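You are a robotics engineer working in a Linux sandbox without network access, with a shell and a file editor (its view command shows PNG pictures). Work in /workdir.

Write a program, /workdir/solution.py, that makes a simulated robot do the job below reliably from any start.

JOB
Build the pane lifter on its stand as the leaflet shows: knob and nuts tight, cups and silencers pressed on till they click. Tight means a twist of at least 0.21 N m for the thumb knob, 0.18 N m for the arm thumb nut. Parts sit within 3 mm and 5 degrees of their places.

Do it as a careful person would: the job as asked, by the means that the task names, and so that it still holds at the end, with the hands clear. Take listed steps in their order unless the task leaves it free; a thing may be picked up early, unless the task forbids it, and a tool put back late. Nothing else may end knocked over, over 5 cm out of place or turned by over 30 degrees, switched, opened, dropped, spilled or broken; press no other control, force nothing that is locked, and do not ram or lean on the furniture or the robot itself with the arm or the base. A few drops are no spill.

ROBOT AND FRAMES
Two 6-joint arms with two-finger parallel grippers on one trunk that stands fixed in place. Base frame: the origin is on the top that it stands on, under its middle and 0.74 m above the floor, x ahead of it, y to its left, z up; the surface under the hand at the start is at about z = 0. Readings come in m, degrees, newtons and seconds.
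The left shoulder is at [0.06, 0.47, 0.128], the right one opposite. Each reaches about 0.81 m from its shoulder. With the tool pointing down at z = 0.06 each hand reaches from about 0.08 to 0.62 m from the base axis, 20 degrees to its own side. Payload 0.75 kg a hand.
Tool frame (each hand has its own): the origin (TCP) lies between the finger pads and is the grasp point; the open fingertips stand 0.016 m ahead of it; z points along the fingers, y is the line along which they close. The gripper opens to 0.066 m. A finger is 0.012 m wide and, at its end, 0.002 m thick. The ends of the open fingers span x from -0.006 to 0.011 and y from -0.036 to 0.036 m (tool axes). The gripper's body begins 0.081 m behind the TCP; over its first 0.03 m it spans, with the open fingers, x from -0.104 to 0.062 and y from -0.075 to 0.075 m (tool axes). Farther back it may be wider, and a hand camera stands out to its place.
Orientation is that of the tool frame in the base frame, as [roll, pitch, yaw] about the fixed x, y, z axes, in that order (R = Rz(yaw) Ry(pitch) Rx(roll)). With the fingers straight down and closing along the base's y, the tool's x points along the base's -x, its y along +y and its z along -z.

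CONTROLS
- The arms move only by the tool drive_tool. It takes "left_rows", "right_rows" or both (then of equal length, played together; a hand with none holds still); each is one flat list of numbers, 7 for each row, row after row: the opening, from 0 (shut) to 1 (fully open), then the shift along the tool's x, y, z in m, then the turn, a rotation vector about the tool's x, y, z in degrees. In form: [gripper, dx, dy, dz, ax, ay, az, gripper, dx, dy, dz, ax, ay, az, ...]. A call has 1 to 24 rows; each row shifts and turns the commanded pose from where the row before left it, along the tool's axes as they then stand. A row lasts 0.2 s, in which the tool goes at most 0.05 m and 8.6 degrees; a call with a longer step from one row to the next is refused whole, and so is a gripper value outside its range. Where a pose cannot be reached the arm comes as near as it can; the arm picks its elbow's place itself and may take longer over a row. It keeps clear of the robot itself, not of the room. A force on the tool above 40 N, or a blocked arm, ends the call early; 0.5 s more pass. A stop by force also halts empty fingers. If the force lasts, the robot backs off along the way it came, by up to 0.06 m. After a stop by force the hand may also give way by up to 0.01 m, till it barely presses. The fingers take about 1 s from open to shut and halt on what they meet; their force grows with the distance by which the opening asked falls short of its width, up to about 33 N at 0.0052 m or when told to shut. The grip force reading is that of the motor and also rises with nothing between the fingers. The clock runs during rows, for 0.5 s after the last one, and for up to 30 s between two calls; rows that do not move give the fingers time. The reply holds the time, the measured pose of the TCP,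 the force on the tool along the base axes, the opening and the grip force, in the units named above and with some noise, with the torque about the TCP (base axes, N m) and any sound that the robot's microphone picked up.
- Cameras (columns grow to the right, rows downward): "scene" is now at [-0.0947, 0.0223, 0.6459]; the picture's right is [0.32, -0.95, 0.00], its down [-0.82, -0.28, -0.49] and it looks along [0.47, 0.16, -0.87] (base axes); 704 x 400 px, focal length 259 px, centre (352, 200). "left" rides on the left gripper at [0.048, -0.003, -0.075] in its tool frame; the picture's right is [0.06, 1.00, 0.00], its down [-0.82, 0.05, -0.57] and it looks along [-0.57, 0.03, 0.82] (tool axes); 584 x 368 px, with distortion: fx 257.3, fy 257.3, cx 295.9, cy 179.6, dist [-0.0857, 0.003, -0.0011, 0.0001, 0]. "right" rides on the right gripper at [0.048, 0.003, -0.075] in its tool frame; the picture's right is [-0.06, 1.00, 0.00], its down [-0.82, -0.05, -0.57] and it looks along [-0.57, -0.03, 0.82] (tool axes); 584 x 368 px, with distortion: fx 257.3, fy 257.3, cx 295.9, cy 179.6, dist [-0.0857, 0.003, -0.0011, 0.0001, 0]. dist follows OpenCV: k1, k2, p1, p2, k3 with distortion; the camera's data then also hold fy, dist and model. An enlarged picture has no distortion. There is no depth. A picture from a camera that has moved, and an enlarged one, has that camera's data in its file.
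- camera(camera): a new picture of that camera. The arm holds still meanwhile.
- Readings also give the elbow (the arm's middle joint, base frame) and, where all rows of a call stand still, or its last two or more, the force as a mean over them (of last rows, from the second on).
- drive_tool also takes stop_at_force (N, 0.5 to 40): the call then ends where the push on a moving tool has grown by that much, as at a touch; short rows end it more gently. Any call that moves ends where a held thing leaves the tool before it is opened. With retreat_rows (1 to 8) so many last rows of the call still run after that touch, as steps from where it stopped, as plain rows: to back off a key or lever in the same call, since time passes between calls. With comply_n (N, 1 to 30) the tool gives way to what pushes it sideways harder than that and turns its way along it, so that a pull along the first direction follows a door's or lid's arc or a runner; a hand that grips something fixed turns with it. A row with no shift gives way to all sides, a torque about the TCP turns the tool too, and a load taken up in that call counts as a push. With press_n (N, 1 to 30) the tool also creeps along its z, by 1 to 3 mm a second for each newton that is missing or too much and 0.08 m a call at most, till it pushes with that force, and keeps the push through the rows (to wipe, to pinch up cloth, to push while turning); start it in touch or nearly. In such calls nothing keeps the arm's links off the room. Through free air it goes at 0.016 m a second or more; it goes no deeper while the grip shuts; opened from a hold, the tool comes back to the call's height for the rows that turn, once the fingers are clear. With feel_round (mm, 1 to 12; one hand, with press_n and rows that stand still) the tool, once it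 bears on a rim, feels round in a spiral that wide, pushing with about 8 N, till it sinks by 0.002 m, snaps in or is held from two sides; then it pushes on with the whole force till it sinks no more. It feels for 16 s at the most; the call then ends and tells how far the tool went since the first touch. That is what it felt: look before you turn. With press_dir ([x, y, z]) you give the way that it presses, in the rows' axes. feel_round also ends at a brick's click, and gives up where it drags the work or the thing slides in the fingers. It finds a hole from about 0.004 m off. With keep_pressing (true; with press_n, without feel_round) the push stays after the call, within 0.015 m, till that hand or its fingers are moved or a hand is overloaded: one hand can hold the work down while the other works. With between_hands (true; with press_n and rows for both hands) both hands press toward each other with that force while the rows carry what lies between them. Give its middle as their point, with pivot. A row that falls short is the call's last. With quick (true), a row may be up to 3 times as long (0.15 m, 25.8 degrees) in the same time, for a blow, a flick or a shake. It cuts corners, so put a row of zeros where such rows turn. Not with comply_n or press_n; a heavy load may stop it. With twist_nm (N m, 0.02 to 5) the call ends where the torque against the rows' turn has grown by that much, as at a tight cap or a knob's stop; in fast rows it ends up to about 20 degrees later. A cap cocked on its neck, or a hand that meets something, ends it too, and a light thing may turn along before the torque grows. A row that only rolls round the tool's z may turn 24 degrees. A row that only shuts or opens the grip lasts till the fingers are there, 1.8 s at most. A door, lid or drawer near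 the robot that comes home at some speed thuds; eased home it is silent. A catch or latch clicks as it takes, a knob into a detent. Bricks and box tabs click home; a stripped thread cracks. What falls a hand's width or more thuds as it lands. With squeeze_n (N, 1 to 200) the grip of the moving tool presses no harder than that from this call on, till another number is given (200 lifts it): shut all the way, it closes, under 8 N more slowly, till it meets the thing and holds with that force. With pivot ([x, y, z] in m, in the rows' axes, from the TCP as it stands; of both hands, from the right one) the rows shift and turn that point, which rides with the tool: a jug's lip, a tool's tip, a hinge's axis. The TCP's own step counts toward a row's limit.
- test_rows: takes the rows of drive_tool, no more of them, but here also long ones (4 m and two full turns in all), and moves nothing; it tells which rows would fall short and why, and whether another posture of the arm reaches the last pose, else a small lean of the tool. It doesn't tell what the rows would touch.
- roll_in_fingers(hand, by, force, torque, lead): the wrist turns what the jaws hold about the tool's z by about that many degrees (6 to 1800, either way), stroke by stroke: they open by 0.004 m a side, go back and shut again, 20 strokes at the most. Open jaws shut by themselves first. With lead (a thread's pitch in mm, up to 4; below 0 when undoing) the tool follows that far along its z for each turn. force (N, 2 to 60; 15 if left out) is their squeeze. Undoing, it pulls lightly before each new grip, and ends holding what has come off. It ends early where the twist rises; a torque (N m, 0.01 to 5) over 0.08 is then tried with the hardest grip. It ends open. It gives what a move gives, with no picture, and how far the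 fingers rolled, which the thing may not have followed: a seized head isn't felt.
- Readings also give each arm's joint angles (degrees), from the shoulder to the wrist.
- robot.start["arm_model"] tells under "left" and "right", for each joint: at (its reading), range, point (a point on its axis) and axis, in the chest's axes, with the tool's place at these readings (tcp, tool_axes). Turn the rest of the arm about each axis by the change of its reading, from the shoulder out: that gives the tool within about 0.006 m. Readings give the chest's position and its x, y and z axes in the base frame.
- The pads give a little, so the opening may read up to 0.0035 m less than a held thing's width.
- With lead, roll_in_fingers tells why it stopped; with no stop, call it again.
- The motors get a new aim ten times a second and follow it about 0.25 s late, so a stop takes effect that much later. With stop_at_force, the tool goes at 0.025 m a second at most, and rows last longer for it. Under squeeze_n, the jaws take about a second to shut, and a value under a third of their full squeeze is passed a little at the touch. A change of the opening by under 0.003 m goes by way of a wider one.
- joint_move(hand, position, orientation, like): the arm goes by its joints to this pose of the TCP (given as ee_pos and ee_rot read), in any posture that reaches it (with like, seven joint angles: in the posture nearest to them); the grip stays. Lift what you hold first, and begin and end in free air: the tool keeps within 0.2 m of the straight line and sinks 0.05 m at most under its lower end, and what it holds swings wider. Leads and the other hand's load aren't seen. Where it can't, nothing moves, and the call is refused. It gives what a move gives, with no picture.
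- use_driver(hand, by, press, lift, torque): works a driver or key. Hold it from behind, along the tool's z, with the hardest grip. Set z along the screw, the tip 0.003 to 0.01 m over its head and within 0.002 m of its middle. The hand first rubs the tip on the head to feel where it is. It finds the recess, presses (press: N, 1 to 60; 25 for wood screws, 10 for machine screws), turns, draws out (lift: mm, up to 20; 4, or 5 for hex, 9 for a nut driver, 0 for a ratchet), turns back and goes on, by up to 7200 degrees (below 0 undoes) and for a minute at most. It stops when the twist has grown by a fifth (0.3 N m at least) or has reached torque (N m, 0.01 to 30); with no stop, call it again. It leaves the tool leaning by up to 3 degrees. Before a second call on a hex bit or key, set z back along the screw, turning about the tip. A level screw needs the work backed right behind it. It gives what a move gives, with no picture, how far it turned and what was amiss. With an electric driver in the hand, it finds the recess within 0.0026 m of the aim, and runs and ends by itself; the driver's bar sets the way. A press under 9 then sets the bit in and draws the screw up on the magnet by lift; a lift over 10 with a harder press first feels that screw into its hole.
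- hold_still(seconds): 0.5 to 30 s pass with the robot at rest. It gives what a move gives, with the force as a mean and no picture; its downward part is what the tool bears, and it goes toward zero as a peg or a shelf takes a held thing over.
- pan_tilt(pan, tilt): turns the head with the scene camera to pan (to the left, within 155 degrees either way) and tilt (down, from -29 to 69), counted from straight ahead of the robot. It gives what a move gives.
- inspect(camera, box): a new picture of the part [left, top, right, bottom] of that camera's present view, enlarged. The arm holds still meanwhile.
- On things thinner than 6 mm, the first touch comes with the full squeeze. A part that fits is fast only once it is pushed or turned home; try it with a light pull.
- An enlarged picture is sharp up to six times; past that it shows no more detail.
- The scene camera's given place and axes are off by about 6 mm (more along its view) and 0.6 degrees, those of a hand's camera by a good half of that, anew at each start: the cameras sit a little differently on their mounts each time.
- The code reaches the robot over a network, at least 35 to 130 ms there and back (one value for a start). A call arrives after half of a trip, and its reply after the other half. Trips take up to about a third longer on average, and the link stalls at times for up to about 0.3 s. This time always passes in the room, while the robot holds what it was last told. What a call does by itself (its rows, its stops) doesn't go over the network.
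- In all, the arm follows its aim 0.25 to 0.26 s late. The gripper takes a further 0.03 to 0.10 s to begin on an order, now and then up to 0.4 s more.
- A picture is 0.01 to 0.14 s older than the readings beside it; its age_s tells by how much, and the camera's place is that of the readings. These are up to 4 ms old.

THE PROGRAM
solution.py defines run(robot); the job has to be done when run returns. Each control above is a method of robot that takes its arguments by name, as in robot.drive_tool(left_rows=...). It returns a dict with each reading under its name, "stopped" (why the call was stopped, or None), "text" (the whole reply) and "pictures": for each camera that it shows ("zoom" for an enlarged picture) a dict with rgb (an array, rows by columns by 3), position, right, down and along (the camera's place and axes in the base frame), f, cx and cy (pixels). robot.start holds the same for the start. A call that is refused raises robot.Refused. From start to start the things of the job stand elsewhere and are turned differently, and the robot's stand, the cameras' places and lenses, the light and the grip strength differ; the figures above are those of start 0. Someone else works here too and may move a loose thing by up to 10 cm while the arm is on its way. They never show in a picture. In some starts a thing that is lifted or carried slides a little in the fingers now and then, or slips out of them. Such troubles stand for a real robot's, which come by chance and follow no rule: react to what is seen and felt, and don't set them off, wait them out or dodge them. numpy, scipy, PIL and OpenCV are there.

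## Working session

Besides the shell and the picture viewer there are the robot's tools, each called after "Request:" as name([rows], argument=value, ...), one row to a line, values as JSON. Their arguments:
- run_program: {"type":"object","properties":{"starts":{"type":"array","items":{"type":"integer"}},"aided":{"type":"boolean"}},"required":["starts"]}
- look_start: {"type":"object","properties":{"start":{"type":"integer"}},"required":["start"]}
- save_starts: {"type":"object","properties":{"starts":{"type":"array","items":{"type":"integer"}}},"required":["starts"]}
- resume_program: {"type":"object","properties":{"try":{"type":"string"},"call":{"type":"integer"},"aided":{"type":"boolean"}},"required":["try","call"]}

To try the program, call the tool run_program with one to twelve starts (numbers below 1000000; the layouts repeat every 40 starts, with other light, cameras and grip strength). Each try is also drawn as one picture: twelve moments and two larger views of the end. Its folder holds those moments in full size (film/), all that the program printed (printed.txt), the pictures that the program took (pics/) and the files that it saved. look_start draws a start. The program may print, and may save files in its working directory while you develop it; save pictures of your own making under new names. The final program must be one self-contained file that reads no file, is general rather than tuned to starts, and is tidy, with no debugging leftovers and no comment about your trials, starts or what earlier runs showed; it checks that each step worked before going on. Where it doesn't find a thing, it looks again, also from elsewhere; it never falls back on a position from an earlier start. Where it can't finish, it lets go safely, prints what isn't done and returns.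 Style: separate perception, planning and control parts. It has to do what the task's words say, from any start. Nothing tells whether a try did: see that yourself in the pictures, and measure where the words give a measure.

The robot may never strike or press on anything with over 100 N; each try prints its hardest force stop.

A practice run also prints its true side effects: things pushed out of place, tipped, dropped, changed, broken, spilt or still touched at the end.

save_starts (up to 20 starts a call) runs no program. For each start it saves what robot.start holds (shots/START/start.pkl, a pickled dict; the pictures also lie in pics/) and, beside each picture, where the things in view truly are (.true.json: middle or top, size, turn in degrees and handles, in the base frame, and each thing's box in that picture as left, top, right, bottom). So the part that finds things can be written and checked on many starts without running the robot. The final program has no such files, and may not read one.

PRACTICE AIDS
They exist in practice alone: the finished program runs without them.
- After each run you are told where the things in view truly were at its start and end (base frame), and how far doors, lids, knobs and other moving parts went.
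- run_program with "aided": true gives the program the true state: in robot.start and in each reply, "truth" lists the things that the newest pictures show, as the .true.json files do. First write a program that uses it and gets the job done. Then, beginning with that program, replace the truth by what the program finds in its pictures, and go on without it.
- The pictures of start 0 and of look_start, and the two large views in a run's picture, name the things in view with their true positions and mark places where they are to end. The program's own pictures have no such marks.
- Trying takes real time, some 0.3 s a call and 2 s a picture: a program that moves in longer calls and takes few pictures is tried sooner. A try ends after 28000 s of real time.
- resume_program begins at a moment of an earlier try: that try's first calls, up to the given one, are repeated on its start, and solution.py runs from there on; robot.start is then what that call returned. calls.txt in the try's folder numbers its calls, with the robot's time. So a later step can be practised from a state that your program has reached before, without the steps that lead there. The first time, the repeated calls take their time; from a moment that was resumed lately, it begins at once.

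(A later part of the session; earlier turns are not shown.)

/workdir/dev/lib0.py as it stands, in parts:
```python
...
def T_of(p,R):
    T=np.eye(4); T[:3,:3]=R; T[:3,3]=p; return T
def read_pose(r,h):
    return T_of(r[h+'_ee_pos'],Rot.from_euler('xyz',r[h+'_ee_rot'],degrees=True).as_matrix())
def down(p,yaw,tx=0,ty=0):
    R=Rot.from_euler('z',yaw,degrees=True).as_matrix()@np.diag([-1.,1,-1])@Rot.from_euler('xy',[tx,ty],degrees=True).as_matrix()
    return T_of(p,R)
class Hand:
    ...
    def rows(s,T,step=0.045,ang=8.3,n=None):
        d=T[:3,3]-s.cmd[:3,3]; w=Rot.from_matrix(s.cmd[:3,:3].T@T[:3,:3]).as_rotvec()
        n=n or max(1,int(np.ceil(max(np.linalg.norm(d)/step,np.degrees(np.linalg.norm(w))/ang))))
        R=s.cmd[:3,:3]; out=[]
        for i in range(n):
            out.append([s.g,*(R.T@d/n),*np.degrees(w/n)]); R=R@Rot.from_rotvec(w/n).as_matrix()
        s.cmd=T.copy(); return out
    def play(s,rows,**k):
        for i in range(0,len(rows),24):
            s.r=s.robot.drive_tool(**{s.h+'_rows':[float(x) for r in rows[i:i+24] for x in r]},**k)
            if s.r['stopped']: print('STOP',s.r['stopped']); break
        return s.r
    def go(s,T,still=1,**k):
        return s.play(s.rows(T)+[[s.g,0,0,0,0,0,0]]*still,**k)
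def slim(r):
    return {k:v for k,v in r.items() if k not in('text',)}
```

Request:
run_program(starts=[1,4,7,13], aided=true)

```text
start 1: the program ran to its end; ended at 80 s after 62 calls; force stops 0; side effects: none; picture: runs/006_start1/film.png
truly, at the start (base frame, m): main beam middle [0.052, 0.273, 0.018], turned -113.0 degrees; vacuum ejector middle [0.431, 0.462, 0.011], turned 52.0 degrees; cross arm middle [0.225, 0.225, 0.025], turned 98.0 degrees; buffer sleeve middle [0.279, -0.322, 0.012], turned 124.0 degrees; buffer sleeve middle [0.118, -0.034, 0.012], turned 125.0 degrees; cross arm middle [0.353, 0.363, 0.025], turned -94.0 degrees; buffer sleeve middle [0.204, -0.439, 0.012], turned 6.0 degrees; buffer sleeve middle [0.382, -0.407, 0.012], turned -171.0 degrees; thumb knob middle [0.202, -0.09, 0.01], turned 177.0 degrees; arm thumb nut middle [0.515, -0.304, 0.008], turned -133.0 degrees; exhaust silencer middle [0.318, -0.071, 0.016], turned 79.0 degrees; bellows suction cup middle [0.144, 0.045, 0.016], turned 131.0 degrees; bellows suction cup middle [0.382, 0.04, 0.016], turned 131.0 degrees; arm thumb nut middle [0.1, -0.107, 0.008], turned -178.0 degrees; exhaust silencer middle [0.214, -0.204, 0.016], turned 110.0 degrees; bellows suction cup middle [0.413, -0.099, 0.016], turned -44.0 degrees
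truly, at the end (base frame, m): main beam middle [0.052, 0.273, 0.018], turned -113.0 degrees; vacuum ejector middle [0.431, 0.462, 0.011], turned 52.0 degrees; cross arm middle [0.225, 0.225, 0.025], turned 98.0 degrees; buffer sleeve middle [0.279, -0.322, 0.012], turned 124.0 degrees; buffer sleeve middle [0.118, -0.034, 0.012], turned 125.0 degrees; cross arm middle [0.353, 0.363, 0.025], turned -94.0 degrees; buffer sleeve middle [0.204, -0.439, 0.012], turned 6.0 degrees; buffer sleeve middle [0.382, -0.407, 0.012], turned -171.0 degrees; thumb knob middle [0.202, -0.09, 0.01], turned 177.0 degrees; arm thumb nut middle [0.515, -0.304, 0.008], turned -133.0 degrees; exhaust silencer middle [0.318, -0.071, 0.016], turned 79.0 degrees; bellows suction cup middle [0.144, 0.045, 0.016], turned 131.0 degrees; bellows suction cup middle [0.382, 0.04, 0.016], turned 131.0 degrees; arm thumb nut middle [0.1, -0.107, 0.008], turned -178.0 degrees; exhaust silencer middle [0.214, -0.204, 0.016], turned 110.0 degrees; bellows suction cup middle [0.413, -0.099, 0.016], turned -44.0 degrees
 [ 0.0005 -0.0023  0.0002] [62.7, -10.3, 0.0, 106.8, -0.6, 83.8, 33.0]
right 9.5 11.7 [ 0.0024 -0.0042 -0.004 ] [69.0, 8.5, 0.0, 95.0, -0.6, 77.2, 69.0]
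right 11.3 14.5 [ 0.0031  0.0001 -0.0023] [73.3, 28.0, 0.0, 65.3, -0.6, 87.1, 73.2]
right 13.7 17.3 [ 0.0007 -0.0008 -0.0023] [68.2, 31.6, 0.0, 59.3, -0.9, 89.5, 23.5]
right 16.1 20.3 [ 0.0011 -0.0007 -0.0026] [68.2, 31.6, 0.0, 59.3, -1.0, 89.5, -21.7]
right 20.6 24.8 [ 0.0023  0.0004 -0.0089] [65.7, 22.4, 0.0, 75.8, -0.6, 83.0, 110.5]
right 23.0 27.7 [ 0.0017  0.0007 -0.0066] [57.2, 18.1, 0.0, 81.8, -0.7, 80.9, 147.2]
right 25.2 30.5 [ 0.0034  0.0029 -0.0002] [32.5, -4.5, 0.0, 110.4, -0.3, 74.3, 122.7]
right 28.6 34.1 [ 0.0018  0.0002 -0.0013] [26.5, -14.4, 0.0, 120.9, -0.1, 73.7, 26.7]
right 32.0 37.3 [ 0.0009  0.0004 -0.0005] [26.6, -14.7, 0.0, 121.0, -0.1, 73.7, -63.5]
right 34.4 40.1 [ 0.0002 -0.0043  0.0013] [71.6, -12.5, 0.0, 118.5, -0.6, 74.3, 26.6]
right 36.7 42.7 [0.003  0.0007 0.003 ] [71.6, -8.4, 0.0, 124.2, -0.8, 63.8, 71.3]
right 38.9 45.4 [-0.0022  0.0009 -0.0011] [63.5, -9.1, 0.0, 86.5, -0.7, 102.7, 63.4]
right 41.7 48.6 [-0.0033  0.0015 -0.0007] [-7.1, -21.1, 0.0, 97.7, 0.2, 103.7, -6.8]
left 44.1 51.5 [-0.0001 -0.0013  0.0007] [42.4, -19.5, 0.0, 115.3, -0.5, 83.9, 42.4]
left 46.1 54.1 [-0.0017  0.0012 -0.0011] [63.3, -10.2, 0.0, 106.9, -0.7, 83.7, 33.3]
left 48.1 56.7 [ 0.0013  0.0046 -0.0038] [69.3, 8.3, 0.0, 95.3, -0.8, 77.0, 69.3]
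left 49.9 59.0 [ 0.0036  0.0035 -0.0039] [73.2, 27.6, 0.0, 66.4, -0.8, 86.9, 73.2]
left 52.2 61.7 [ 0.0001  0.0022 -0.0039] [68.2, 31.4, 0.0, 59.9, -0.8, 89.3, 23.3]
left 54.6 64.5 [ 0.0014  0.0026 -0.005 ] [68.1, 31.7, 0.0, 59.7, -0.9, 89.6, -21.7]
left 59.2 68.2 [ 0.0011  0.0005 -0.0112] [65.8, 22.5, 0.0, 75.8, -0.8, 83.3, 110.6]
left 61.6 71.0 [ 0.0007  0.001  -0.009 ] [57.2, 18.2, 0.0, 82.2, -0.8, 81.0, 147.0]
left 63.8 73.5 [ 0.001   0.0001 -0.0036] [32.5, -4.8, 0.0, 111.4, -0.7, 73.9, 122.5]
left 67.2 77.0 [ 0.0017 -0.0018 -0.0004] [27.1, -14.3, 0.0, 120.6, -0.5, 74.0, 27.0]
left 70.5 80.0 [ 0.0007  0.0002 -0.001 ] [26.8, -14.6, 0.0, 121.0, -0.5, 73.8, -62.9]
left 72.9 82.9 [ 0.0017  0.005  -0.0052] [71.4, -11.9, 0.0, 119.2, -0.8, 73.3, 26.6]
left 75.3 85.6 [0.0028 0.0006 0.0007] [71.5, -8.3, 0.0, 124.7, -0.9, 63.5, 71.5]
left 77.5 88.5 [-0.0026  0.     -0.0042] [63.6, -9.3, 0.0, 87.4, -0.8, 102.2, 63.3]
left 80.3 91.7 [-0.0021  0.      0.001 ] [-7.2, -20.8, 0.0, 97.1, 0.1, 104.0, -7.3]
dict_keys(['stopped', 'text', 'taken', 'truth', 'pictures']) taken

start 4: the program ran to its end; ended at 74 s after 62 calls; force stops 0; side effects: none; picture: runs/006_start4/film.png
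truly, at the start (base frame, m): main beam middle [0.152, 0.116, 0.018], turned 60.0 degrees; vacuum ejector middle [0.363, 0.454, 0.011], turned 151.0 degrees; cross arm middle [0.364, 0.175, 0.025], turned -175.0 degrees; buffer sleeve middle [0.156, -0.074, 0.012], turned -79.0 degrees; buffer sleeve middle [0.053, -0.341, 0.012], turned -40.0 degrees; cross arm middle [0.196, 0.314, 0.025], turned 156.0 degrees; buffer sleeve middle [0.2, -0.199, 0.012], turned -35.0 degrees; buffer sleeve middle [0.362, -0.242, 0.012], turned -103.0 degrees; thumb knob middle [0.328, -0.325, 0.01], turned 119.0 degrees; arm thumb nut middle [0.254, -0.306, 0.008], turned -32.0 degrees; exhaust silencer middle [0.206, -0.284, 0.016], turned -129.0 degrees; bellows suction cup middle [0.122, -0.182, 0.016], turned -129.0 degrees; bellows suction cup middle [0.189, -0.405, 0.016], turned -107.0 degrees; arm thumb nut middle [0.135, -0.286, 0.008], turned -24.0 degrees; exhaust silencer middle [0.381, -0.048, 0.016], turned -32.0 degrees; bellows suction cup middle [0.448, -0.447, 0.016], turned -28.0 degrees
truly, at the end (base frame, m): main beam middle [0.152, 0.116, 0.018], turned 60.0 degrees; vacuum ejector middle [0.363, 0.454, 0.011], turned 151.0 degrees; cross arm middle [0.364, 0.175, 0.025], turned -175.0 degrees; buffer sleeve middle [0.156, -0.074, 0.012], turned -79.0 degrees; buffer sleeve middle [0.053, -0.341, 0.012], turned -40.0 degrees; cross arm middle [0.196, 0.314, 0.025], turned 156.0 degrees; buffer sleeve middle [0.2, -0.199, 0.012], turned -35.0 degrees; buffer sleeve middle [0.362, -0.242, 0.012], turned -103.0 degrees; thumb knob middle [0.328, -0.325, 0.01], turned 119.0 degrees; arm thumb nut middle [0.254, -0.306, 0.008], turned -32.0 degrees; exhaust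 silencer middle [0.206, -0.284, 0.016], turned -129.0 degrees; bellows suction cup middle [0.036, -0.14, 0.016], turned -127.0 degrees; bellows suction cup middle [0.189, -0.405, 0.016], turned -107.0 degrees; arm thumb nut middle [0.135, -0.286, 0.008], turned -24.0 degrees; exhaust silencer middle [0.381, -0.048, 0.016], turned -32.0 degrees; bellows suction cup middle [0.448, -0.447, 0.016], turned -28.0 degrees
.7 8.8 [-0.0014 -0.0032 -0.0007] [62.7, -10.4, 0.0, 107.1, -0.2, 83.8, 32.7]
right 8.5 11.6 [ 0.0004 -0.0045 -0.0015] [69.2, 8.2, 0.0, 94.9, -0.3, 77.6, 68.9]
right 10.1 14.1 [ 0.0014 -0.0023 -0.0023] [73.3, 27.4, 0.0, 66.3, -0.3, 86.8, 73.2]
right 12.3 17.3 [-0.0002 -0.001  -0.002 ] [68.1, 31.6, 0.0, 59.3, -0.4, 89.6, 23.2]
right 14.5 20.3 [-0.0001 -0.0008 -0.002 ] [68.1, 31.6, 0.0, 59.3, -0.4, 89.6, -21.7]
right 18.9 24.7 [ 0.0008  0.0012 -0.0091] [65.8, 22.4, 0.0, 75.7, -0.4, 83.1, 110.5]
right 21.1 27.6 [ 0.001   0.0008 -0.0077] [57.0, 18.4, 0.0, 81.6, -0.2, 81.2, 146.5]
right 23.1 30.5 [ 0.0019  0.0017 -0.0037] [32.3, -4.4, 0.0, 111.0, 0.0, 74.1, 122.0]
right 26.3 34.1 [ 0.0022  0.0017 -0.0009] [26.6, -14.3, 0.0, 120.7, 0.1, 73.8, 26.6]
right 29.5 37.4 [ 0.0013  0.0011 -0.0013] [26.6, -14.5, 0.0, 120.9, 0.1, 73.7, -63.3]
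right 31.7 40.3 [-0.0005 -0.0025 -0.0014] [71.7, -12.0, 0.0, 118.6, -0.3, 73.8, 26.7]
right 33.9 43.5 [0.0011 0.0007 0.0036] [71.6, -8.4, 0.0, 124.1, -0.3, 64.2, 71.3]
right 35.9 46.3 [-0.0013 -0.0003 -0.0025] [63.0, -9.1, 0.0, 86.9, -0.4, 102.6, 62.7]
right 38.5 49.7 [-0.0027  0.0004 -0.0024] [-7.5, -20.8, 0.0, 97.8, 0.5, 103.6, -7.6]
left 40.7 52.5 [0.0011 0.0004 0.0026] [41.9, -19.5, 0.0, 114.9, -0.5, 84.3, 41.9]
left 42.5 55.1 [-0.0004  0.0034 -0.0047] [62.7, -10.0, 0.0, 107.4, -0.5, 83.5, 33.0]
left 44.3 57.6 [ 0.0008  0.0034 -0.004 ] [69.3, 8.7, 0.0, 94.8, -0.6, 77.4, 69.4]
left 45.9 59.9 [ 0.0014  0.0035 -0.0042] [73.4, 27.4, 0.0, 66.7, -0.6, 86.6, 73.4]
left 48.1 62.5 [ 0.0005  0.0025 -0.0049] [68.1, 31.5, 0.0, 60.1, -0.7, 89.2, 23.3]
left 50.3 65.2 [ 0.0021  0.0029 -0.0056] [68.0, 31.6, 0.0, 59.9, -0.8, 89.3, -21.6]
left 54.7 68.8 [ 0.0007  0.     -0.0126] [65.9, 22.8, 0.0, 75.7, -0.7, 83.4, 110.4]
left 56.9 71.8 [ 0.0026  0.0002 -0.0112] [57.0, 18.6, 0.0, 82.0, -0.5, 80.8, 146.8]
left 58.9 74.3 [ 0.0023  0.0007 -0.0039] [32.2, -4.4, 0.0, 111.1, -0.4, 74.2, 122.2]
left 62.1 77.7 [ 0.0019 -0.0006 -0.0018] [26.6, -14.1, 0.0, 120.7, -0.2, 74.0, 26.7]
left 65.3 80.8 [ 0.002   0.0004 -0.002 ] [26.5, -14.2, 0.0, 120.8, -0.2, 74.0, -63.1]
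left 67.6 83.8 [ 0.0018  0.0052 -0.0036] [71.4, -11.8, 0.0, 118.9, -0.7, 73.9, 26.4]
left 69.8 86.7 [0.0032 0.0009 0.0012] [71.3, -8.2, 0.0, 124.4, -0.6, 64.0, 71.4]
left 71.8 89.4 [-0.0005  0.0017 -0.0038] [62.9, -9.1, 0.0, 87.1, -0.5, 102.7, 62.8]
left 74.4 92.7 [-0.0026 -0.0006 -0.0004] [-7.2, -20.9, 0.0, 97.4, 0.1, 103.9, -7.2]
dict_keys(['stopped', 'text', 'taken', 'truth', 'pictures']) taken

start 7: the program ran to its end; ended at 78 s after 62 calls; force stops 0; side effects: none; picture: runs/006_start7/film.png
truly, at the start (base frame, m): main beam middle [0.425, 0.367, 0.018], turned -145.0 degrees; vacuum ejector middle [0.261, 0.147, 0.011], turned 27.0 degrees; cross arm middle [0.499, 0.017, 0.025], turned 156.0 degrees; buffer sleeve middle [0.327, -0.362, 0.012], turned 24.0 degrees; buffer sleeve middle [0.291, -0.114, 0.012], turned -170.0 degrees; cross arm middle [0.463, 0.175, 0.025], turned 73.0 degrees; buffer sleeve middle [0.416, -0.459, 0.012], turned -108.0 degrees; buffer sleeve middle [0.218, -0.399, 0.012], turned -144.0 degrees; thumb knob middle [0.216, -0.035, 0.01], turned -77.0 degrees; arm thumb nut middle [0.239, 0.063, 0.008], turned 122.0 degrees; exhaust silencer middle [0.141, -0.111, 0.016], turned -99.0 degrees; bellows suction cup middle [0.291, -0.06, 0.016], turned 7.0 degrees; bellows suction cup middle [0.367, -0.231, 0.016], turned 3.0 degrees; arm thumb nut middle [0.393, -0.168, 0.008], turned -156.0 degrees; exhaust silencer middle [0.342, -0.426, 0.016], turned -134.0 degrees; bellows suction cup middle [0.552, -0.23, 0.016], turned 129.0 degrees
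truly, at the end (base frame, m): main beam middle [0.425, 0.367, 0.018], turned -145.0 degrees; vacuum ejector middle [0.261, 0.147, 0.011], turned 27.0 degrees; cross arm middle [0.499, 0.017, 0.025], turned 156.0 degrees; buffer sleeve middle [0.327, -0.362, 0.012], turned 24.0 degrees; buffer sleeve middle [0.291, -0.114, 0.012], turned -170.0 degrees; cross arm middle [0.463, 0.175, 0.025], turned 73.0 degrees; buffer sleeve middle [0.416, -0.459, 0.012], turned -108.0 degrees; buffer sleeve middle [0.218, -0.399, 0.012], turned -144.0 degrees; thumb knob middle [0.216, -0.035, 0.01], turned -77.0 degrees; arm thumb nut middle [0.239, 0.063, 0.008], turned 122.0 degrees; exhaust silencer middle [0.141, -0.111, 0.016], turned -99.0 degrees; bellows suction cup middle [0.291, -0.06, 0.016], turned 7.0 degrees; bellows suction cup middle [0.367, -0.231, 0.016], turned 3.0 degrees; arm thumb nut middle [0.393, -0.168, 0.008], turned -156.0 degrees; exhaust silencer middle [0.342, -0.426, 0.016], turned -134.0 degrees; bellows suction cup middle [0.552, -0.23, 0.016], turned 129.0 degrees
8.8 [ 0.0001 -0.0006  0.0023] [62.6, -10.2, 0.0, 106.4, -0.2, 83.9, 33.0]
right 9.6 11.6 [ 0.001  -0.0016 -0.0002] [69.2, 8.3, 0.0, 94.5, -0.3, 77.2, 69.3]
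right 11.3 14.5 [ 0.003  -0.0007 -0.0005] [73.2, 27.5, 0.0, 65.8, -0.3, 86.8, 73.0]
right 13.6 17.6 [ 0.0009 -0.0005  0.    ] [68.0, 31.3, 0.0, 59.4, -0.4, 89.3, 23.0]
right 15.9 20.6 [ 0.0012 -0.0007 -0.001 ] [68.0, 31.5, 0.0, 59.1, -0.5, 89.6, -21.9]
right 20.4 25.0 [ 0.0002  0.001  -0.0098] [65.8, 22.3, 0.0, 76.0, -0.3, 82.8, 110.5]
right 22.7 28.0 [ 0.0001  0.0013 -0.0079] [57.3, 18.2, 0.0, 81.8, -0.3, 81.0, 146.8]
right 24.8 30.8 [ 0.0022 -0.0014 -0.0014] [31.6, -4.7, 0.0, 110.9, 0.3, 74.5, 121.6]
right 28.1 34.4 [ 0.0018  0.0013 -0.0013] [26.3, -14.2, 0.0, 120.7, 0.5, 73.9, 26.1]
right 31.4 37.7 [ 0.0007  0.0005 -0.0015] [26.3, -14.5, 0.0, 121.0, 0.4, 73.8, -63.7]
right 33.7 40.4 [ 0.0016 -0.0035 -0.0013] [71.3, -12.3, 0.0, 118.8, -0.3, 73.6, 26.4]
right 35.9 43.1 [0.0029 0.0004 0.0036] [71.3, -8.6, 0.0, 124.3, -0.3, 63.8, 71.1]
right 38.1 45.9 [ 0.0001 -0.0008 -0.0033] [62.7, -9.4, 0.0, 87.3, -0.2, 102.0, 62.7]
right 40.7 49.3 [-0.0019  0.0011 -0.0038] [-7.4, -20.7, 0.0, 98.0, 0.6, 103.4, -7.3]
left 43.0 52.2 [ 0.0027 -0.0005  0.0006] [41.9, -19.2, 0.0, 115.0, -0.5, 83.9, 41.6]
left 44.9 54.8 [-0.0014  0.0039 -0.0052] [63.0, -10.3, 0.0, 107.9, -0.7, 83.1, 33.3]
left 46.8 57.2 [ 0.0003  0.003  -0.0048] [69.5, 8.6, 0.0, 95.0, -0.8, 77.1, 69.5]
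left 48.5 59.7 [-0.001   0.0034 -0.0055] [73.8, 27.1, 0.0, 67.5, -0.9, 86.0, 73.6]
left 50.8 62.4 [-0.0014  0.002  -0.0052] [68.4, 31.4, 0.0, 60.2, -0.7, 89.1, 23.3]
left 53.1 65.2 [ 0.0003  0.0012 -0.005 ] [68.2, 31.7, 0.0, 59.7, -0.8, 89.4, -21.9]
left 57.6 68.8 [ 0.0017  0.0005 -0.0109] [65.8, 22.5, 0.0, 75.8, -0.8, 83.2, 110.4]
left 59.9 71.7 [ 0.0013  0.0001 -0.0086] [57.2, 18.3, 0.0, 81.9, -0.6, 81.0, 146.7]
left 62.0 74.1 [ 0.0021 -0.0015  0.0002] [32.5, -4.8, 0.0, 110.7, -0.5, 74.5, 122.5]
left 65.3 77.5 [ 0.0018 -0.0004 -0.0005] [26.7, -14.5, 0.0, 120.8, -0.4, 73.9, 27.0]
left 68.6 80.7 [ 0.0012  0.001  -0.0009] [26.5, -14.7, 0.0, 121.0, -0.4, 73.7, -63.5]
left 70.9 83.7 [ 0.0011  0.0002 -0.0026] [71.9, -11.2, 0.0, 118.0, -0.8, 73.9, 27.0]
left 73.2 86.4 [0.0023 0.0004 0.0005] [71.6, -8.2, 0.0, 124.6, -0.8, 63.7, 71.4]
left 75.3 89.1 [-0.0007  0.0009 -0.0035] [63.1, -9.1, 0.0, 87.1, -0.8, 102.5, 62.7]
left 78.0 92.5 [-0.0036  0.0003 -0.0012] [-7.3, -21.0, 0.0, 97.7, 0.0, 103.7, -7.5]
dict_keys(['stopped', 'text', 'taken', 'truth', 'pictures']) taken

start 13: the program ran to its end; ended at 81 s after 62 calls; force stops 0; side effects: none; picture: runs/006_start13/film.png
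truly, at the start (base frame, m): main beam middle [0.332, 0.366, 0.018], turned 96.0 degrees; vacuum ejector middle [0.494, 0.326, 0.011], turned -44.0 degrees; cross arm middle [0.38, 0.184, 0.025], turned 93.0 degrees; buffer sleeve middle [0.362, -0.222, 0.012], turned -116.0 degrees; buffer sleeve middle [0.257, 0.081, 0.012], turned 27.0 degrees; cross arm middle [0.152, 0.212, 0.025], turned -35.0 degrees; buffer sleeve middle [0.223, -0.318, 0.012], turned 30.0 degrees; buffer sleeve middle [0.521, -0.209, 0.012], turned 47.0 degrees; thumb knob middle [0.507, -0.06, 0.01], turned 13.0 degrees; arm thumb nut middle [0.507, 0.17, 0.008], turned -12.0 degrees; exhaust silencer middle [0.374, -0.443, 0.016], turned 176.0 degrees; bellows suction cup middle [0.18, 0.024, 0.016], turned -54.0 degrees; bellows suction cup middle [0.441, 0.094, 0.016], turned 131.0 degrees; arm thumb nut middle [0.374, -0.298, 0.008], turned 148.0 degrees; exhaust silencer middle [0.541, -0.324, 0.016], turned 64.0 degrees; bellows suction cup middle [0.462, -0.161, 0.016], turned -176.0 degrees
truly, at the end (base frame, m): main beam middle [0.332, 0.366, 0.018], turned 96.0 degrees; vacuum ejector middle [0.494, 0.326, 0.011], turned -44.0 degrees; cross arm middle [0.38, 0.184, 0.025], turned 93.0 degrees; buffer sleeve middle [0.362, -0.222, 0.012], turned -116.0 degrees; buffer sleeve middle [0.257, 0.081, 0.012], turned 27.0 degrees; cross arm middle [0.152, 0.212, 0.025], turned -35.0 degrees; buffer sleeve middle [0.223, -0.318, 0.012], turned 30.0 degrees; buffer sleeve middle [0.521, -0.209, 0.012], turned 47.0 degrees; thumb knob middle [0.507, -0.06, 0.01], turned 13.0 degrees; arm thumb nut middle [0.507, 0.17, 0.008], turned -12.0 degrees; exhaust silencer middle [0.374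, -0.443, 0.016], turned 176.0 degrees; bellows suction cup middle [0.18, 0.024, 0.016], turned -54.0 degrees; bellows suction cup middle [0.441, 0.094, 0.016], turned 131.0 degrees; arm thumb nut middle [0.374, -0.298, 0.008], turned 148.0 degrees; exhaust silencer middle [0.541, -0.324, 0.016], turned 64.0 degrees; bellows suction cup middle [0.462, -0.161, 0.016], turned -176.0 degrees
ight 9.3 9.9 [ 0.0005 -0.0045 -0.0005] [62.2, -10.9, 0.0, 107.5, 0.0, 83.2, 32.7]
right 11.2 12.8 [ 0.0016 -0.0025 -0.0001] [69.0, 8.1, 0.0, 94.8, -0.2, 77.1, 68.9]
right 12.9 15.2 [ 0.0017 -0.0012 -0.0005] [73.3, 27.2, 0.0, 66.3, -0.2, 86.5, 72.9]
right 15.3 17.9 [ 0.0009 -0.0009  0.001 ] [67.9, 31.2, 0.0, 59.4, -0.2, 89.4, 23.1]
right 17.6 21.1 [ 0.0008 -0.0007  0.001 ] [67.9, 31.3, 0.0, 59.3, -0.2, 89.4, -22.0]
right 22.1 25.3 [ 0.0005  0.0012 -0.0075] [65.7, 22.1, 0.0, 75.8, -0.1, 83.0, 110.4]
right 24.4 28.5 [ 0.0001  0.0022 -0.0063] [57.2, 18.2, 0.0, 81.6, -0.2, 81.0, 146.9]
right 26.5 31.3 [ 0.0009  0.0012 -0.003 ] [32.0, -4.9, 0.0, 111.4, 0.4, 73.8, 121.8]
right 29.9 34.9 [ 0.0014  0.0011 -0.0014] [26.2, -14.5, 0.0, 121.0, 0.6, 73.6, 26.2]
right 33.3 38.3 [ 0.0011  0.0007 -0.0015] [26.2, -14.6, 0.0, 121.0, 0.5, 73.6, -63.7]
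right 35.6 41.2 [ 0.0006 -0.0032  0.0002] [71.3, -12.4, 0.0, 118.7, -0.1, 73.7, 26.0]
right 37.9 43.7 [0.0022 0.0011 0.0036] [71.4, -8.8, 0.0, 124.6, -0.2, 63.3, 71.2]
right 40.0 46.4 [-0.0011 -0.0027  0.0004] [62.6, -9.9, 0.0, 87.1, -0.1, 102.3, 62.6]
right 42.8 49.6 [-0.0022 -0.0004 -0.0034] [-8.1, -20.9, 0.0, 98.0, 0.9, 103.3, -7.9]
left 45.1 52.4 [0.0003 0.0015 0.0043] [41.3, -20.2, 0.0, 115.2, 0.3, 84.2, 41.2]
left 47.1 54.8 [-0.0011  0.0032 -0.0006] [62.5, -10.5, 0.0, 107.2, -0.1, 83.7, 32.8]
left 49.0 57.4 [-0.0003  0.0037 -0.0001] [69.3, 8.0, 0.0, 94.9, -0.4, 77.3, 69.3]
left 50.8 59.7 [0.     0.0006 0.0004] [73.6, 27.2, 0.0, 66.1, -0.4, 86.6, 73.4]
left 53.1 62.3 [-0.0009  0.0015  0.0011] [68.2, 30.9, 0.0, 59.8, -0.4, 89.2, 23.4]
left 55.4 65.0 [0.0004 0.0009 0.0011] [68.0, 31.1, 0.0, 59.5, -0.4, 89.4, -21.6]
left 60.0 68.7 [ 0.0002 -0.0016 -0.007 ] [65.8, 22.4, 0.0, 75.3, -0.3, 83.5, 110.3]
left 62.4 71.5 [ 0.0007 -0.0009 -0.006 ] [57.1, 18.0, 0.0, 81.9, -0.2, 80.9, 147.1]
left 64.5 73.9 [ 0.0008 -0.0005 -0.0026] [32.1, -5.1, 0.0, 111.5, 0.1, 73.7, 122.1]
left 67.8 77.2 [ 0.0012 -0.0025 -0.0008] [26.6, -14.5, 0.0, 120.9, 0.4, 73.6, 26.6]
left 71.2 80.3 [ 0.001  -0.0011 -0.0009] [26.4, -14.6, 0.0, 121.0, 0.4, 73.6, -63.3]
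left 73.5 83.2 [-0.0006  0.0028 -0.0004] [71.8, -12.3, 0.0, 118.7, -0.5, 73.7, 26.6]
left 75.8 86.0 [ 0.0014 -0.002   0.0046] [71.8, -8.8, 0.0, 124.3, -0.5, 63.6, 72.0]
left 78.0 88.6 [ 0.      0.0034 -0.0008] [62.6, -10.0, 0.0, 87.4, -0.4, 102.1, 62.6]
left 80.7 91.8 [-0.0033  0.0004 -0.0041] [-8.1, -21.0, 0.0, 98.3, 0.9, 103.3, -7.8]
dict_keys(['stopped', 'text', 'taken', 'truth', 'pictures']) taken
```

```bash
cd /workdir; cat > dev/mont.py <<'EOF'
import sys
from PIL import Image, ImageDraw
def mont(ims,cols,out,scale=1.0,labels=None):
    ims=[Image.open(i) if isinstance(i,str) else Image.fromarray(i) for i in ims]
    w=int(max(i.width for i in ims)*scale);h=int(max(i.height for i in ims)*scale)
    W=Image.new('RGB',(w*cols,h*((len(ims)+cols-1)//cols)))
    for k,i in enumerate(ims):
        i=i.convert('RGB').resize((int(i.width*scale),int(i.height*scale)),Image.LANCZOS)
        if labels: ImageDraw.Draw(i).text((3,3),str(labels[k]),fill=(255,255,0))
        W.paste(i,((k%cols)*w,(k//cols)*h))
    W.save(out)
if __name__=='__main__':
    fs=sys.argv[4:]
    mont(fs,int(sys.argv[1]),sys.argv[3],float(sys.argv[2]),[f.split('/')[-1] for f in fs])
EOF
python3 dev/mont.py 2 1 pics/a.png $(ls runs/006_start1/pics/0[01]*_right.png | sed -n '3,8p')
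cat > dev/t2.py <<'EOF'
import sys; sys.path.insert(0,'/workdir/dev')
from lib0 import *
from scipy.optimize import least_squares
np.set_printoptions(precision=2,suppress=True,linewidth=160)
def proj(p,Tc,X):
    Y=(X-Tc[:3,3])@Tc[:3,:3]; x=Y[:,:2]/Y[:,2:]
    d=p.get('dist',np.zeros(5)); r2=(x*x).sum(1,keepdims=True)
    xd=x*(1+d[0]*r2+d[1]*r2*r2)
    xd=xd+np.c_[2*d[2]*x[:,0]*x[:,1]+d[3]*(r2[:,0]+2*x[:,0]**2), d[2]*(r2[:,0]+2*x[:,1]**2)+2*d[3]*x[:,0]*x[:,1]]
    return xd*p['f']+[p['cx'],p['cy']]
def camT(p): return T_of(p['position'],np.c_[p['right'],p['down'],p['along']])
def pts(t):
    sx,sy,sz=t['size']; c=np.array(t['centre'])
    a=np.radians(t['yaw']); R=np.array([[np.cos(a),-np.sin(a),0],[np.sin(a),np.cos(a),0],[0,0,1]])
    if max(sx,sy)<0.05:
        th=np.linspace(0,6.283,24); r=(sx+sy)/4
        return c+np.r_[np.c_[r*np.cos(th),r*np.sin(th),0*th+sz/2],np.c_[r*np.cos(th),r*np.sin(th),0*th-sz/2]]
    return c+np.array([[i*sx/2,j*sy/2,k*sz/2] for i in(-1,1) for j in(-1,1) for k in(-1,1)])@R.T
if __name__=='__main__':
  for s in [1,7]:
    st,log=pickle.load(open(f'runs/006_start{s}/log.pkl','rb'))
    for e in log:
        p=e['pic']; T0=camT(p); tr=e['truth']
        tr=tr[e['h']] if isinstance(tr,dict) and e['h'] in tr else tr
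        th=[t for t in tr if 'box' in t and t['name'].split()[-1] in('sleeve','knob','nut','ejector','silencer') and min(t['box'][:2])>0 and t['box'][2]<584 and t['box'][3]<368]
        if len(th)<3: continue
        def f(x):
            T=T_of(T0[:3,3]+x[:3],Rot.from_rotvec(x[3:]).as_matrix()@T0[:3,:3]); o=[]
            for t in th:
                u=proj(p,T,pts(t)); o+=list(np.r_[u.min(0),u.max(0)]-t['box'])
            return np.array(o)
        r=least_squares(f,np.zeros(6),loss='soft_l1')
        print(s,e['h'],len(th),r.x[:3]*1000,np.degrees(r.x[3:]),np.sqrt(np.mean(r.fun**2)).round(2),e['cmd'][:3,3])
EOF
python3 -c "
import pickle
st,log=pickle.load(open('runs/006_start1/log.pkl','rb'))
print(str(log[2]['truth'])[:700])"; python3 dev/t2.py
```

```text
[{'name': 'main beam', 'centre': [0.052, 0.273, 0.018], 'size': [0.236, 0.032, 0.036], 'yaw': -113.0, 'tilt': 0, 'foot_top_z': [0.0, 0.036]}, {'name': 'vacuum ejector', 'centre': [0.431, 0.462, 0.011], 'size': [0.106, 0.032, 0.022], 'yaw': 52.0, 'tilt': 0, 'foot_top_z': [0.0, 0.022]}, {'name': 'cross arm', 'centre': [0.225, 0.225, 0.025], 'size': [0.024, 0.146, 0.05], 'yaw': 98.0, 'tilt': 0, 'foot_top_z': [0.0, 0.05]}, {'name': 'buffer sleeve', 'centre': [0.279, -0.322, 0.012], 'size': [0.018, 0.017, 0.024], 'yaw': 124.0, 'tilt': 0, 'foot_top_z': [0.0, 0.024]}, {'name': 'buffer sleeve', 'centre': [0.118, -0.034, 0.012], 'size': [0.018, 0.017, 0.024], 'yaw': 125.0, 'tilt': 0, 'foot_top_z': [0
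```

View /workdir/pics/a.png

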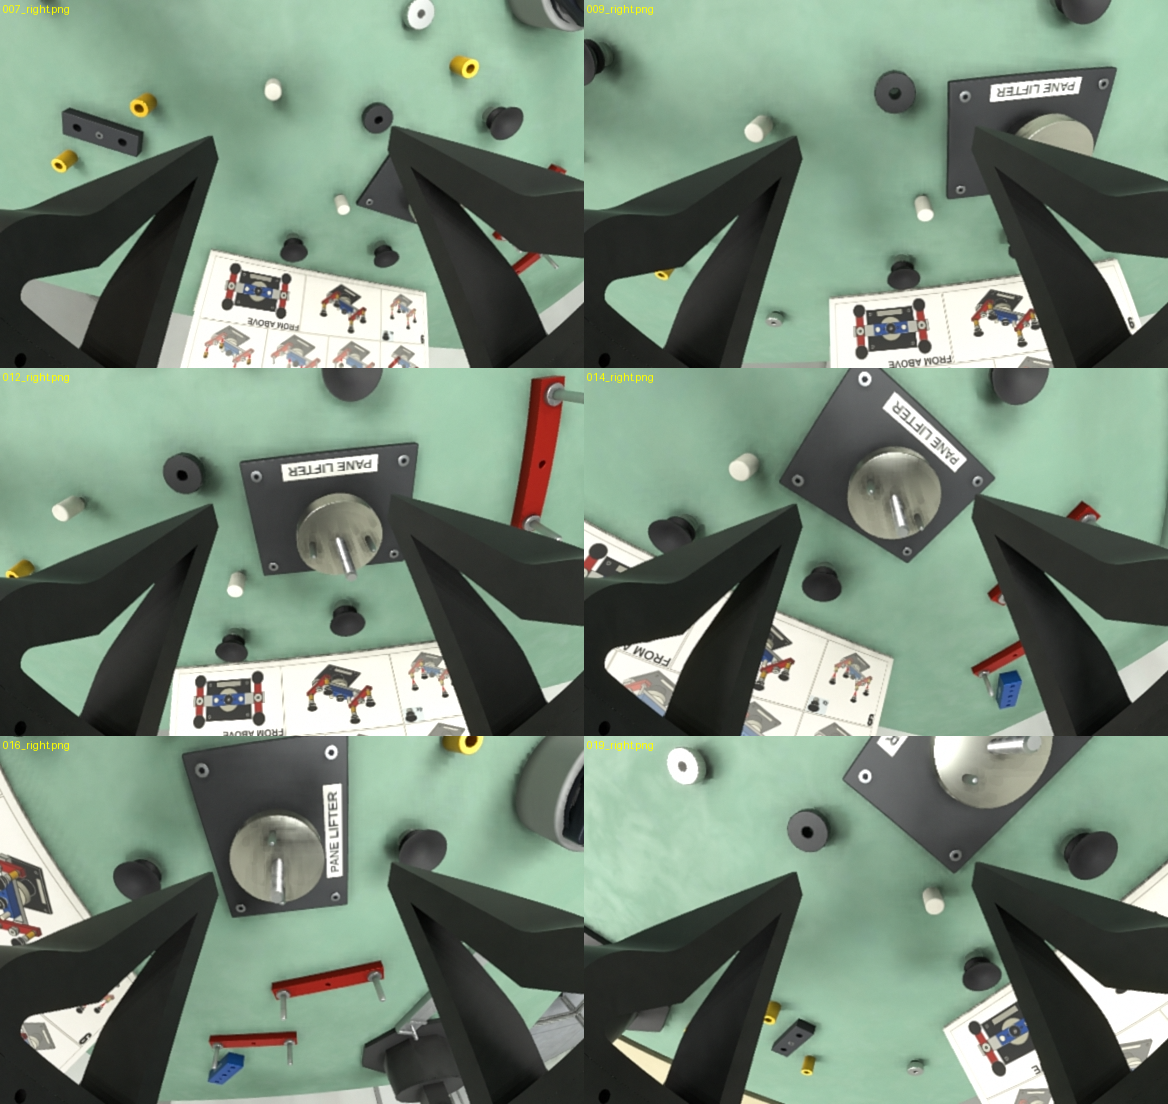

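```bash
cd /workdir; cat > dev/t3.py <<'EOF'
import sys; sys.path.insert(0,'/workdir/dev')
from t2 import *
import cv2, json
def blobs(rgb):
    im=cv2.GaussianBlur(rgb.astype(np.float32),(0,0),0.7)+2
    r,g,b=im[...,0],im[...,1],im[...,2]
    gr=np.log(g)-0.6*np.log(r)-0.4*np.log(b)
    tab=np.median(gr[gr>0.12])
    v=np.median(g[gr>0.12])
    m=((gr<0.5*tab)|(g<0.3*v)|((r>0.95*g)&(b<0.6*g))|(b>1.3*g)).astype(np.uint8)
    m=cv2.morphologyEx(m,cv2.MORPH_OPEN,np.ones((2,2)))
    cs,_=cv2.findContours(m,cv2.RETR_EXTERNAL,cv2.CHAIN_APPROX_NONE)
    out=[]
    for c in cs:
        x,y,w,h=cv2.boundingRect(c)
        if w*h<40 or w*h>9000 or x<1 or y<1 or x+w>583 or y+h>367: continue
        out.append([x-1.,y-1.,x+w-1.,y+h-1.])
    return np.array(out).reshape(-1,4)+0.5
def hull_pts(t):
    n=t['name'].split()[-1]; c=np.array(t['centre']); th=np.linspace(0,6.283,24)
    def ring(r,z): return np.c_[c[0]+r*np.cos(th),c[1]+r*np.sin(th),0*th+z]
    if n=='cup': return np.r_[ring(.02,.031),ring(.008,0),ring(.014,.012)]
    if n=='silencer': return np.r_[ring(.008,.031),ring(.008,.01),ring(.004,0)]
    if n=='nut': return np.r_[ring(.013,.016),ring(.013,.005),ring(.008,0)]
    if n=='knob': return np.r_[ring(.016,.019),ring(.016,.005),ring(.01,0)]
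    if n=='arm':
        a=np.radians(t['yaw']); R=np.array([[np.cos(a),-np.sin(a),0],[np.sin(a),np.cos(a),0],[0,0,1]])
        P=[[i*.012,j*.073,k] for i in(-1,1) for j in(-1,1) for k in(0,.01)]+[[i*.003,j*.06+k*.003,.05] for i in(-1,1) for j in(-1,1) for k in(-1,1)]
        return np.array(P)@R.T+[c[0],c[1],0]
    return pts(t)
res={}
for s in [1,4,7,13]:
    st,log=pickle.load(open(f'runs/006_start{s}/log.pkl','rb'))
    for i,e in enumerate(log):
        p=e['pic']; T0=camT(p); B=blobs(p['rgb'])
        H=[hull_pts(t) for t in e['truth'] if t['name']!='main beam' and (np.array(t['centre'])-T0[:3,3])@T0[:3,2]>0.08]
        def boxes(x,H):
            T=T_of(T0[:3,3]+x[:3],Rot.from_rotvec(x[3:]).as_matrix()@T0[:3,:3])
            return np.array([np.r_[u.min(0),u.max(0)] for u in (proj(p,T,h) for h in H)])
        e['B']=B; e['H']=H
        x=np.zeros(6)
        if len(B)<3: continue
        for thr in (60,30,12,6):
            P=boxes(x,H); D=np.abs(P[:,None]-B[None]).max(2)
            sz=np.abs((P[:,None,2:]-P[:,None,:2])-(B[None,:,2:]-B[None,:,:2])).max(2); D=D+sz
            m=[(a,D[a].argmin()) for a in range(len(H)) if D[a].min()<thr and D[:,D[a].argmin()].argmin()==a]
            if len(m)<3: break
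            r=least_squares(lambda x:np.r_[(boxes(x,[H[a] for a,b in m])-B[[b for a,b in m]]).ravel(),x[:3]/0.02],x,loss='cauchy',x_scale=0.01); x=r.x
        if len(m)>=4:
            print(s,e['h'][0],i,len(m),x[:3]*1000,np.degrees(x[3:]),np.sqrt(np.mean(r.fun**2)).round(2),e['r'][e['h']+'_joint angles'])
            res.setdefault((s,e['h']),[]).append((e['r'],{k:v for k,v in p.items() if k!='rgb'},[(H[a],B[b]) for a,b in m],st['arm_model'][e['h']]))
pickle.dump(res,open('dev/res.pkl','wb'))
EOF
python3 dev/t3.py | grep -E '^(1|7) r'
```

```text
1 r 0 4 [-5.17  0.48 -0.71] [ 3.76  1.71 -3.04] 0.59 [41.8, -19.7, 0.0, 114.7, -0.3, 84.6, 41.7]
1 r 1 5 [-5.49 -0.17 -1.26] [ 2.87  2.81 -3.17] 0.45 [62.7, -10.3, 0.0, 106.8, -0.6, 83.8, 33.0]
1 r 7 6 [-1.84 -3.74  2.9 ] [ 3.91  2.71 -3.38] 0.86 [57.2, 18.1, 0.0, 81.8, -0.7, 80.9, 147.2]
1 r 13 4 [ 4.96 -6.47  4.74] [ 3.52  4.7  -1.9 ] 0.89 [63.5, -9.1, 0.0, 86.5, -0.7, 102.7, 63.4]
7 r 1 5 [-1.64 -8.26 11.06] [-0.34  2.91 -2.12] 0.31 [62.6, -10.2, 0.0, 106.4, -0.2, 83.9, 33.0]
7 r 6 4 [1.19 0.17 9.42] [-0.43  2.96 -2.19] 0.59 [65.8, 22.3, 0.0, 76.0, -0.3, 82.8, 110.5]
7 r 7 4 [7.3  4.35 3.51] [-0.54  3.3  -2.42] 0.49 [57.3, 18.2, 0.0, 81.8, -0.3, 81.0, 146.8]
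7 r 14 5 [-3.63 -0.86  6.96] [ 2.26  1.32 -1.34] 0.71 [-7.4, -20.7, 0.0, 98.0, 0.6, 103.4, -7.3]
```

```bash
cd /workdir; cat > dev/t4.py <<'EOF'
import sys; sys.path.insert(0,'/workdir/dev')
from t2 import *
src=open('dev/t3.py').read().split('res={}')[0]; exec(src)
IDX=[0,1,3,4,5,6]
class Kin:
    def __init__(s,m):
        s.at=np.radians(m['at'])[IDX]; s.pt=np.array(m['point'])[IDX]+[0,0,.128]; s.ax=np.array(m['axis'])[IDX]; s.ax/=np.linalg.norm(s.ax,axis=1)[:,None]
        s.T0=T_of(np.array(m['tcp'])+[0,0,.128],Rot.from_matrix(np.array(m['tool_axes']).T).as_matrix())
    def fk(s,q,full=False):
        T=np.eye(4); P=[];A=[]
        for j in range(6):
            P.append(T[:3,:3]@s.pt[j]+T[:3,3]); A.append(T[:3,:3]@s.ax[j])
            R=Rot.from_rotvec(s.ax[j]*(q[j]-s.at[j])).as_matrix(); T=T@T_of(s.pt[j]-R@s.pt[j],R)
        T=T@s.T0
        return (T,np.array(P),np.array(A)) if full else T
    def tau(s,q):
        T,P,A=s.fk(q,True)
        ms=[(1,(P[1]+P[2])/2,0.8),(2,(P[2]+P[3])/2,0.3),(3,(P[3]+P[4])/2,0.4),(4,(P[4]+P[5])/2,0.1),(5,T[:3,3]-0.1*T[:3,2],0.7)]
        return np.array([sum(A[j]@np.cross(c-P[j],[0,0,-9.81*m]) for k,c,m in ms if k>=j) for j in range(6)])
for s in [1,4,7,13]:
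  st,log=pickle.load(open(f'runs/006_start{s}/log.pkl','rb'))
  for h in['right','left']:
    K=Kin(st['arm_model'][h]); E=[e for e in log if e['h']==h]
    for e in E:
        p=e['pic']; T0=camT(p); e['B']=blobs(p['rgb']); e['q']=np.radians(e['r'][h+'_joint angles'])[IDX]
        e['H']=[hull_pts(t) for t in e['truth'] if t['name']!='main beam' and (np.array(t['centre'])-T0[:3,3])@T0[:3,2]>0.08]
        e['F']=K.fk(e['q']); e['Tt']=read_pose(e['r'],h); e['M']=np.linalg.inv(e['Tt'])@T0; e['tau']=K.tau(e['q'])
    def cam(x,e):
        D=K.fk(e['q']+x[:6]+x[12:18]*e['tau'])@np.linalg.inv(e['F'])
        return T_of(x[18:21],Rot.from_rotvec(x[21:24]).as_matrix())@D@e['Tt']@T_of(x[6:9],Rot.from_rotvec(x[9:12]).as_matrix())@e['M']
    def boxes(T,e,H):
        return np.array([np.r_[u.min(0),u.max(0)] for u in (proj(e['pic'],T,h) for h in H)]).reshape(-1,4)
    sig=np.r_[[.05]*6,[.003]*3,[.005]*3,[.01]*6,[.001]*3,[.001]*3]
    x=np.zeros(24)
    for thr in (40,25,12,6,5):
        for e in E:
            P=boxes(cam(x,e),e,e['H']);B=e['B']; e['m']=[]
            if len(B)==0: continue
            D=np.abs(P[:,None]-B[None]).max(2)+np.abs((P[:,None,2:]-P[:,None,:2])-(B[None,:,2:]-B[None,:,:2])).max(2)
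            e['m']=[(a,D[a].argmin()) for a in range(len(P)) if D[a].min()<thr and D[:,D[a].argmin()].argmin()==a]
        f=lambda x:np.r_[np.concatenate([(boxes(cam(x,e),e,[e['H'][a] for a,b in e['m']])-e['B'][[b for a,b in e['m']]]).ravel() for e in E if e['m']]),x/sig]
        r=least_squares(f,x,loss='cauchy',f_scale=max(1,thr/8),x_scale=sig,max_nfev=12); x=r.x
    print(s,h,sum(len(e['m']) for e in E),'rms',np.sqrt(np.mean(r.fun[:-24]**2)).round(2),'dq',np.degrees(x[:6]),'mount',x[6:9]*1000,np.degrees(x[9:12]),'c',np.degrees(x[12:18]),'base',x[18:21]*1000)
    print('    ',[len(e['m']) for e in E])
print(np.array([e['tau'] for e in E[:4]]))
EOF
python3 dev/t4.py
```

```text
1 right 30 rms 0.69 dq [-1.46 -0.26  0.09  4.23 -1.54  1.2 ] mount [ 0.05 -2.62  2.41] [0.41 0.09 0.01] c [-0.   -0.03  0.08 -0.    0.02 -0.  ] base [-4.27 -3.11 -0.17]
     [4, 5, 1, 0, 0, 0, 1, 6, 2, 2, 1, 2, 1, 3, 2]
1 left 4 rms 1.03 dq [-2.15 -1.17 -0.43  1.25  3.71  0.64] mount [-0.56 -0.16 -0.32] [ 0.04 -0.03 -0.01] c [-0.    0.13 -0.06  0.   -0.   -0.  ] base [0.04 0.08 0.04]
     [0, 1, 0, 0, 0, 3, 0, 0, 0, 0, 0, 0, 0, 0, 0]
4 right 25 rms 0.78 dq [ 0.57  0.47  0.21 -2.07 -0.03  2.99] mount [-5.37  1.2   2.81] [ 0.02 -0.04  0.01] c [ 0.   -0.04  0.   -0.02  0.02  0.  ] base [ 1.28  2.48 -0.19]
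     [2, 3, 3, 1, 0, 0, 1, 2, 2, 0, 2, 3, 2, 3, 1]
4 left 9 rms 0.59 dq [ 1.19  0.41 -0.58 -3.95  0.09 -0.03] mount [ 3.21  0.22 -0.41] [ 0.02 -0.05 -0.  ] c [ 0.   -0.05  0.1  -0.    0.    0.  ] base [-0.05 -0.22  0.04]
     [0, 1, 0, 1, 2, 2, 0, 0, 0, 0, 1, 1, 0, 1, 0]
7 right 36 rms 0.64 dq [-0.65 -0.32 -0.17  2.21  1.68  1.32] mount [ 7.11 -1.91 -5.68] [0.23 0.19 0.01] c [ 0.    0.02  0.    0.02  0.   -0.  ] base [ 5.91 -1.71  0.12]
     [3, 5, 2, 0, 2, 1, 4, 4, 1, 1, 2, 2, 1, 3, 5]
7 left 13 rms 1.01 dq [-0.21 -1.12  0.94  2.31 -2.48  2.35] mount [-0.1   0.36  0.73] [ 0.19  0.02 -0.01] c [ 0.    0.04  0.11  0.01  0.   -0.  ] base [-0.28  0.04 -0.08]
     [0, 0, 0, 0, 3, 5, 1, 1, 0, 0, 0, 1, 0, 2, 0]
13 right 33 rms 0.69 dq [-0.93  0.2   0.09  2.03  0.77 -1.25] mount [-0.78 -1.41  2.32] [ 0.09 -0.06 -0.01] c [-0.   -0.03 -0.06  0.   -0.01  0.  ] base [ 0.49 -0.06 -0.18]
     [4, 3, 4, 0, 1, 1, 1, 2, 1, 1, 3, 2, 2, 5, 3]
13 left 23 rms 0.78 dq [-0.31 -0.4  -0.15  1.35 -0.21 -1.47] mount [ 3.95 -1.23 -1.02] [0.49 0.3  0.01] c [-0.   -0.    0.01  0.01  0.01 -0.  ] base [-0.33 -0.32  0.09]
     [1, 1, 3, 1, 1, 3, 2, 1, 0, 0, 4, 2, 1, 2, 1]
[[ 0.    2.74  3.63 -0.    0.01  0.  ]
 [ 0.    3.67  3.6   0.   -0.01 -0.  ]
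 [ 0.    5.41  3.54  0.01 -0.   -0.  ]
 [ 0.    7.17  3.63  0.01  0.   -0.  ]]
```

```bash
cd /workdir; cat > solution.py <<'EOF'
import sys; sys.path.insert(0,'/workdir/dev')
from lib0 import *
def proj(p,X):
    d=np.array(X)-p['position']; x=np.array([d@p['right'],d@p['down']])/(d@p['along'])
    if 'dist' in p: r2=x@x; x=x*(1+p['dist'][0]*r2)
    return x*p['f']+[p['cx'],p['cy']]
def run(robot):
    log=[]
    L,R=Hand(robot,'left'),Hand(robot,'right')
    L.go(down([0.3,0.5,0.3],0)); R.go(down([0.3,-0.5,0.3],0))
    def shot(H,name,X,cam,yaw,tilt,zoom):
        T=down([0,0,0],yaw,0,-tilt); T[:3,3]=np.array(cam)-T[:3,:3]@[0.048,0,-0.075]
        if np.linalg.norm(T[:2,3]-H.cmd[:2,3])>0.02:
            U=H.cmd.copy(); U[2,3]=max(U[2,3],0.13); V=T.copy(); V[2,3]=max(V[2,3],0.13)
            H.play(H.rows(U)+H.rows(V))
        r=H.go(T,still=2)
        p=robot.camera(camera=H.h)['pictures'][H.h]
        u=proj(p,X); w,h=292/zoom,184/zoom
        u=np.clip(u,[w,h],[584-w,368-h])
        c=robot.inspect(camera=H.h,box=[int(u[0]-w),int(u[1]-h),int(u[0]+w),int(u[1]+h)])
        log.append(dict(h=H.h,name=name,cmd=H.cmd.copy(),r=slim(r),pic=p,zoom=c['pictures']['zoom']))
    for name,X,yaw in [('sleeve',(0.279,-0.322,.012),0),('silencer',(0.214,-0.204,.015),60),('knob',(0.202,-0.09,.01),70),('nut',(0.1,-0.107,.008),100),('cup',(0.413,-0.099,.016),45),('stand',(0.275,0.025,.04),50),('holder',(0.33,-0.35,0.005),0)]:
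        d=np.array([np.cos(np.radians(yaw)),np.sin(np.radians(yaw)),0]); X=np.array(X)
        big=name in('stand','holder')
        shot(R,name,X,X*[1,1,0]-0.03*d+[0,0,0.22 if big else 0.16],yaw,0,2 if big else 3)
        if name=='sleeve': yaw=90; d=np.array([0,1,0.])
        if name=='holder': continue
        shot(R,name,X,X*[1,1,0]-0.17*d+[0,0,0.10],yaw,30,2 if big else 3)
    R.go(down([0.2,-0.3,0.2],0))
    R.go(down([0.3,-0.5,0.3],0))
    for name,X,yaw in [('ejector',(0.431,0.462,.012),-38),('arm',(0.225,0.225,.015),-82),('beam',(0.052,0.273,.01),-23),('beam2',(0.012,0.18,.01),-60),('stand',(0.275,0.025,.04),-30)]:
        d=np.array([np.cos(np.radians(yaw)),np.sin(np.radians(yaw)),0]); X=np.array(X)
        shot(L,name,X,X*[1,1,0]-0.01*d+[0,0,0.2],yaw,0,1.3 if name=='beam' else 2)
        if name!='beam': shot(L,name,X,X*[1,1,0]-0.13*d+[0,0,0.11],yaw,25,2)
    pickle.dump((slim(robot.start),log),open('log.pkl','wb'))
EOF
```

```text
(no output)
```

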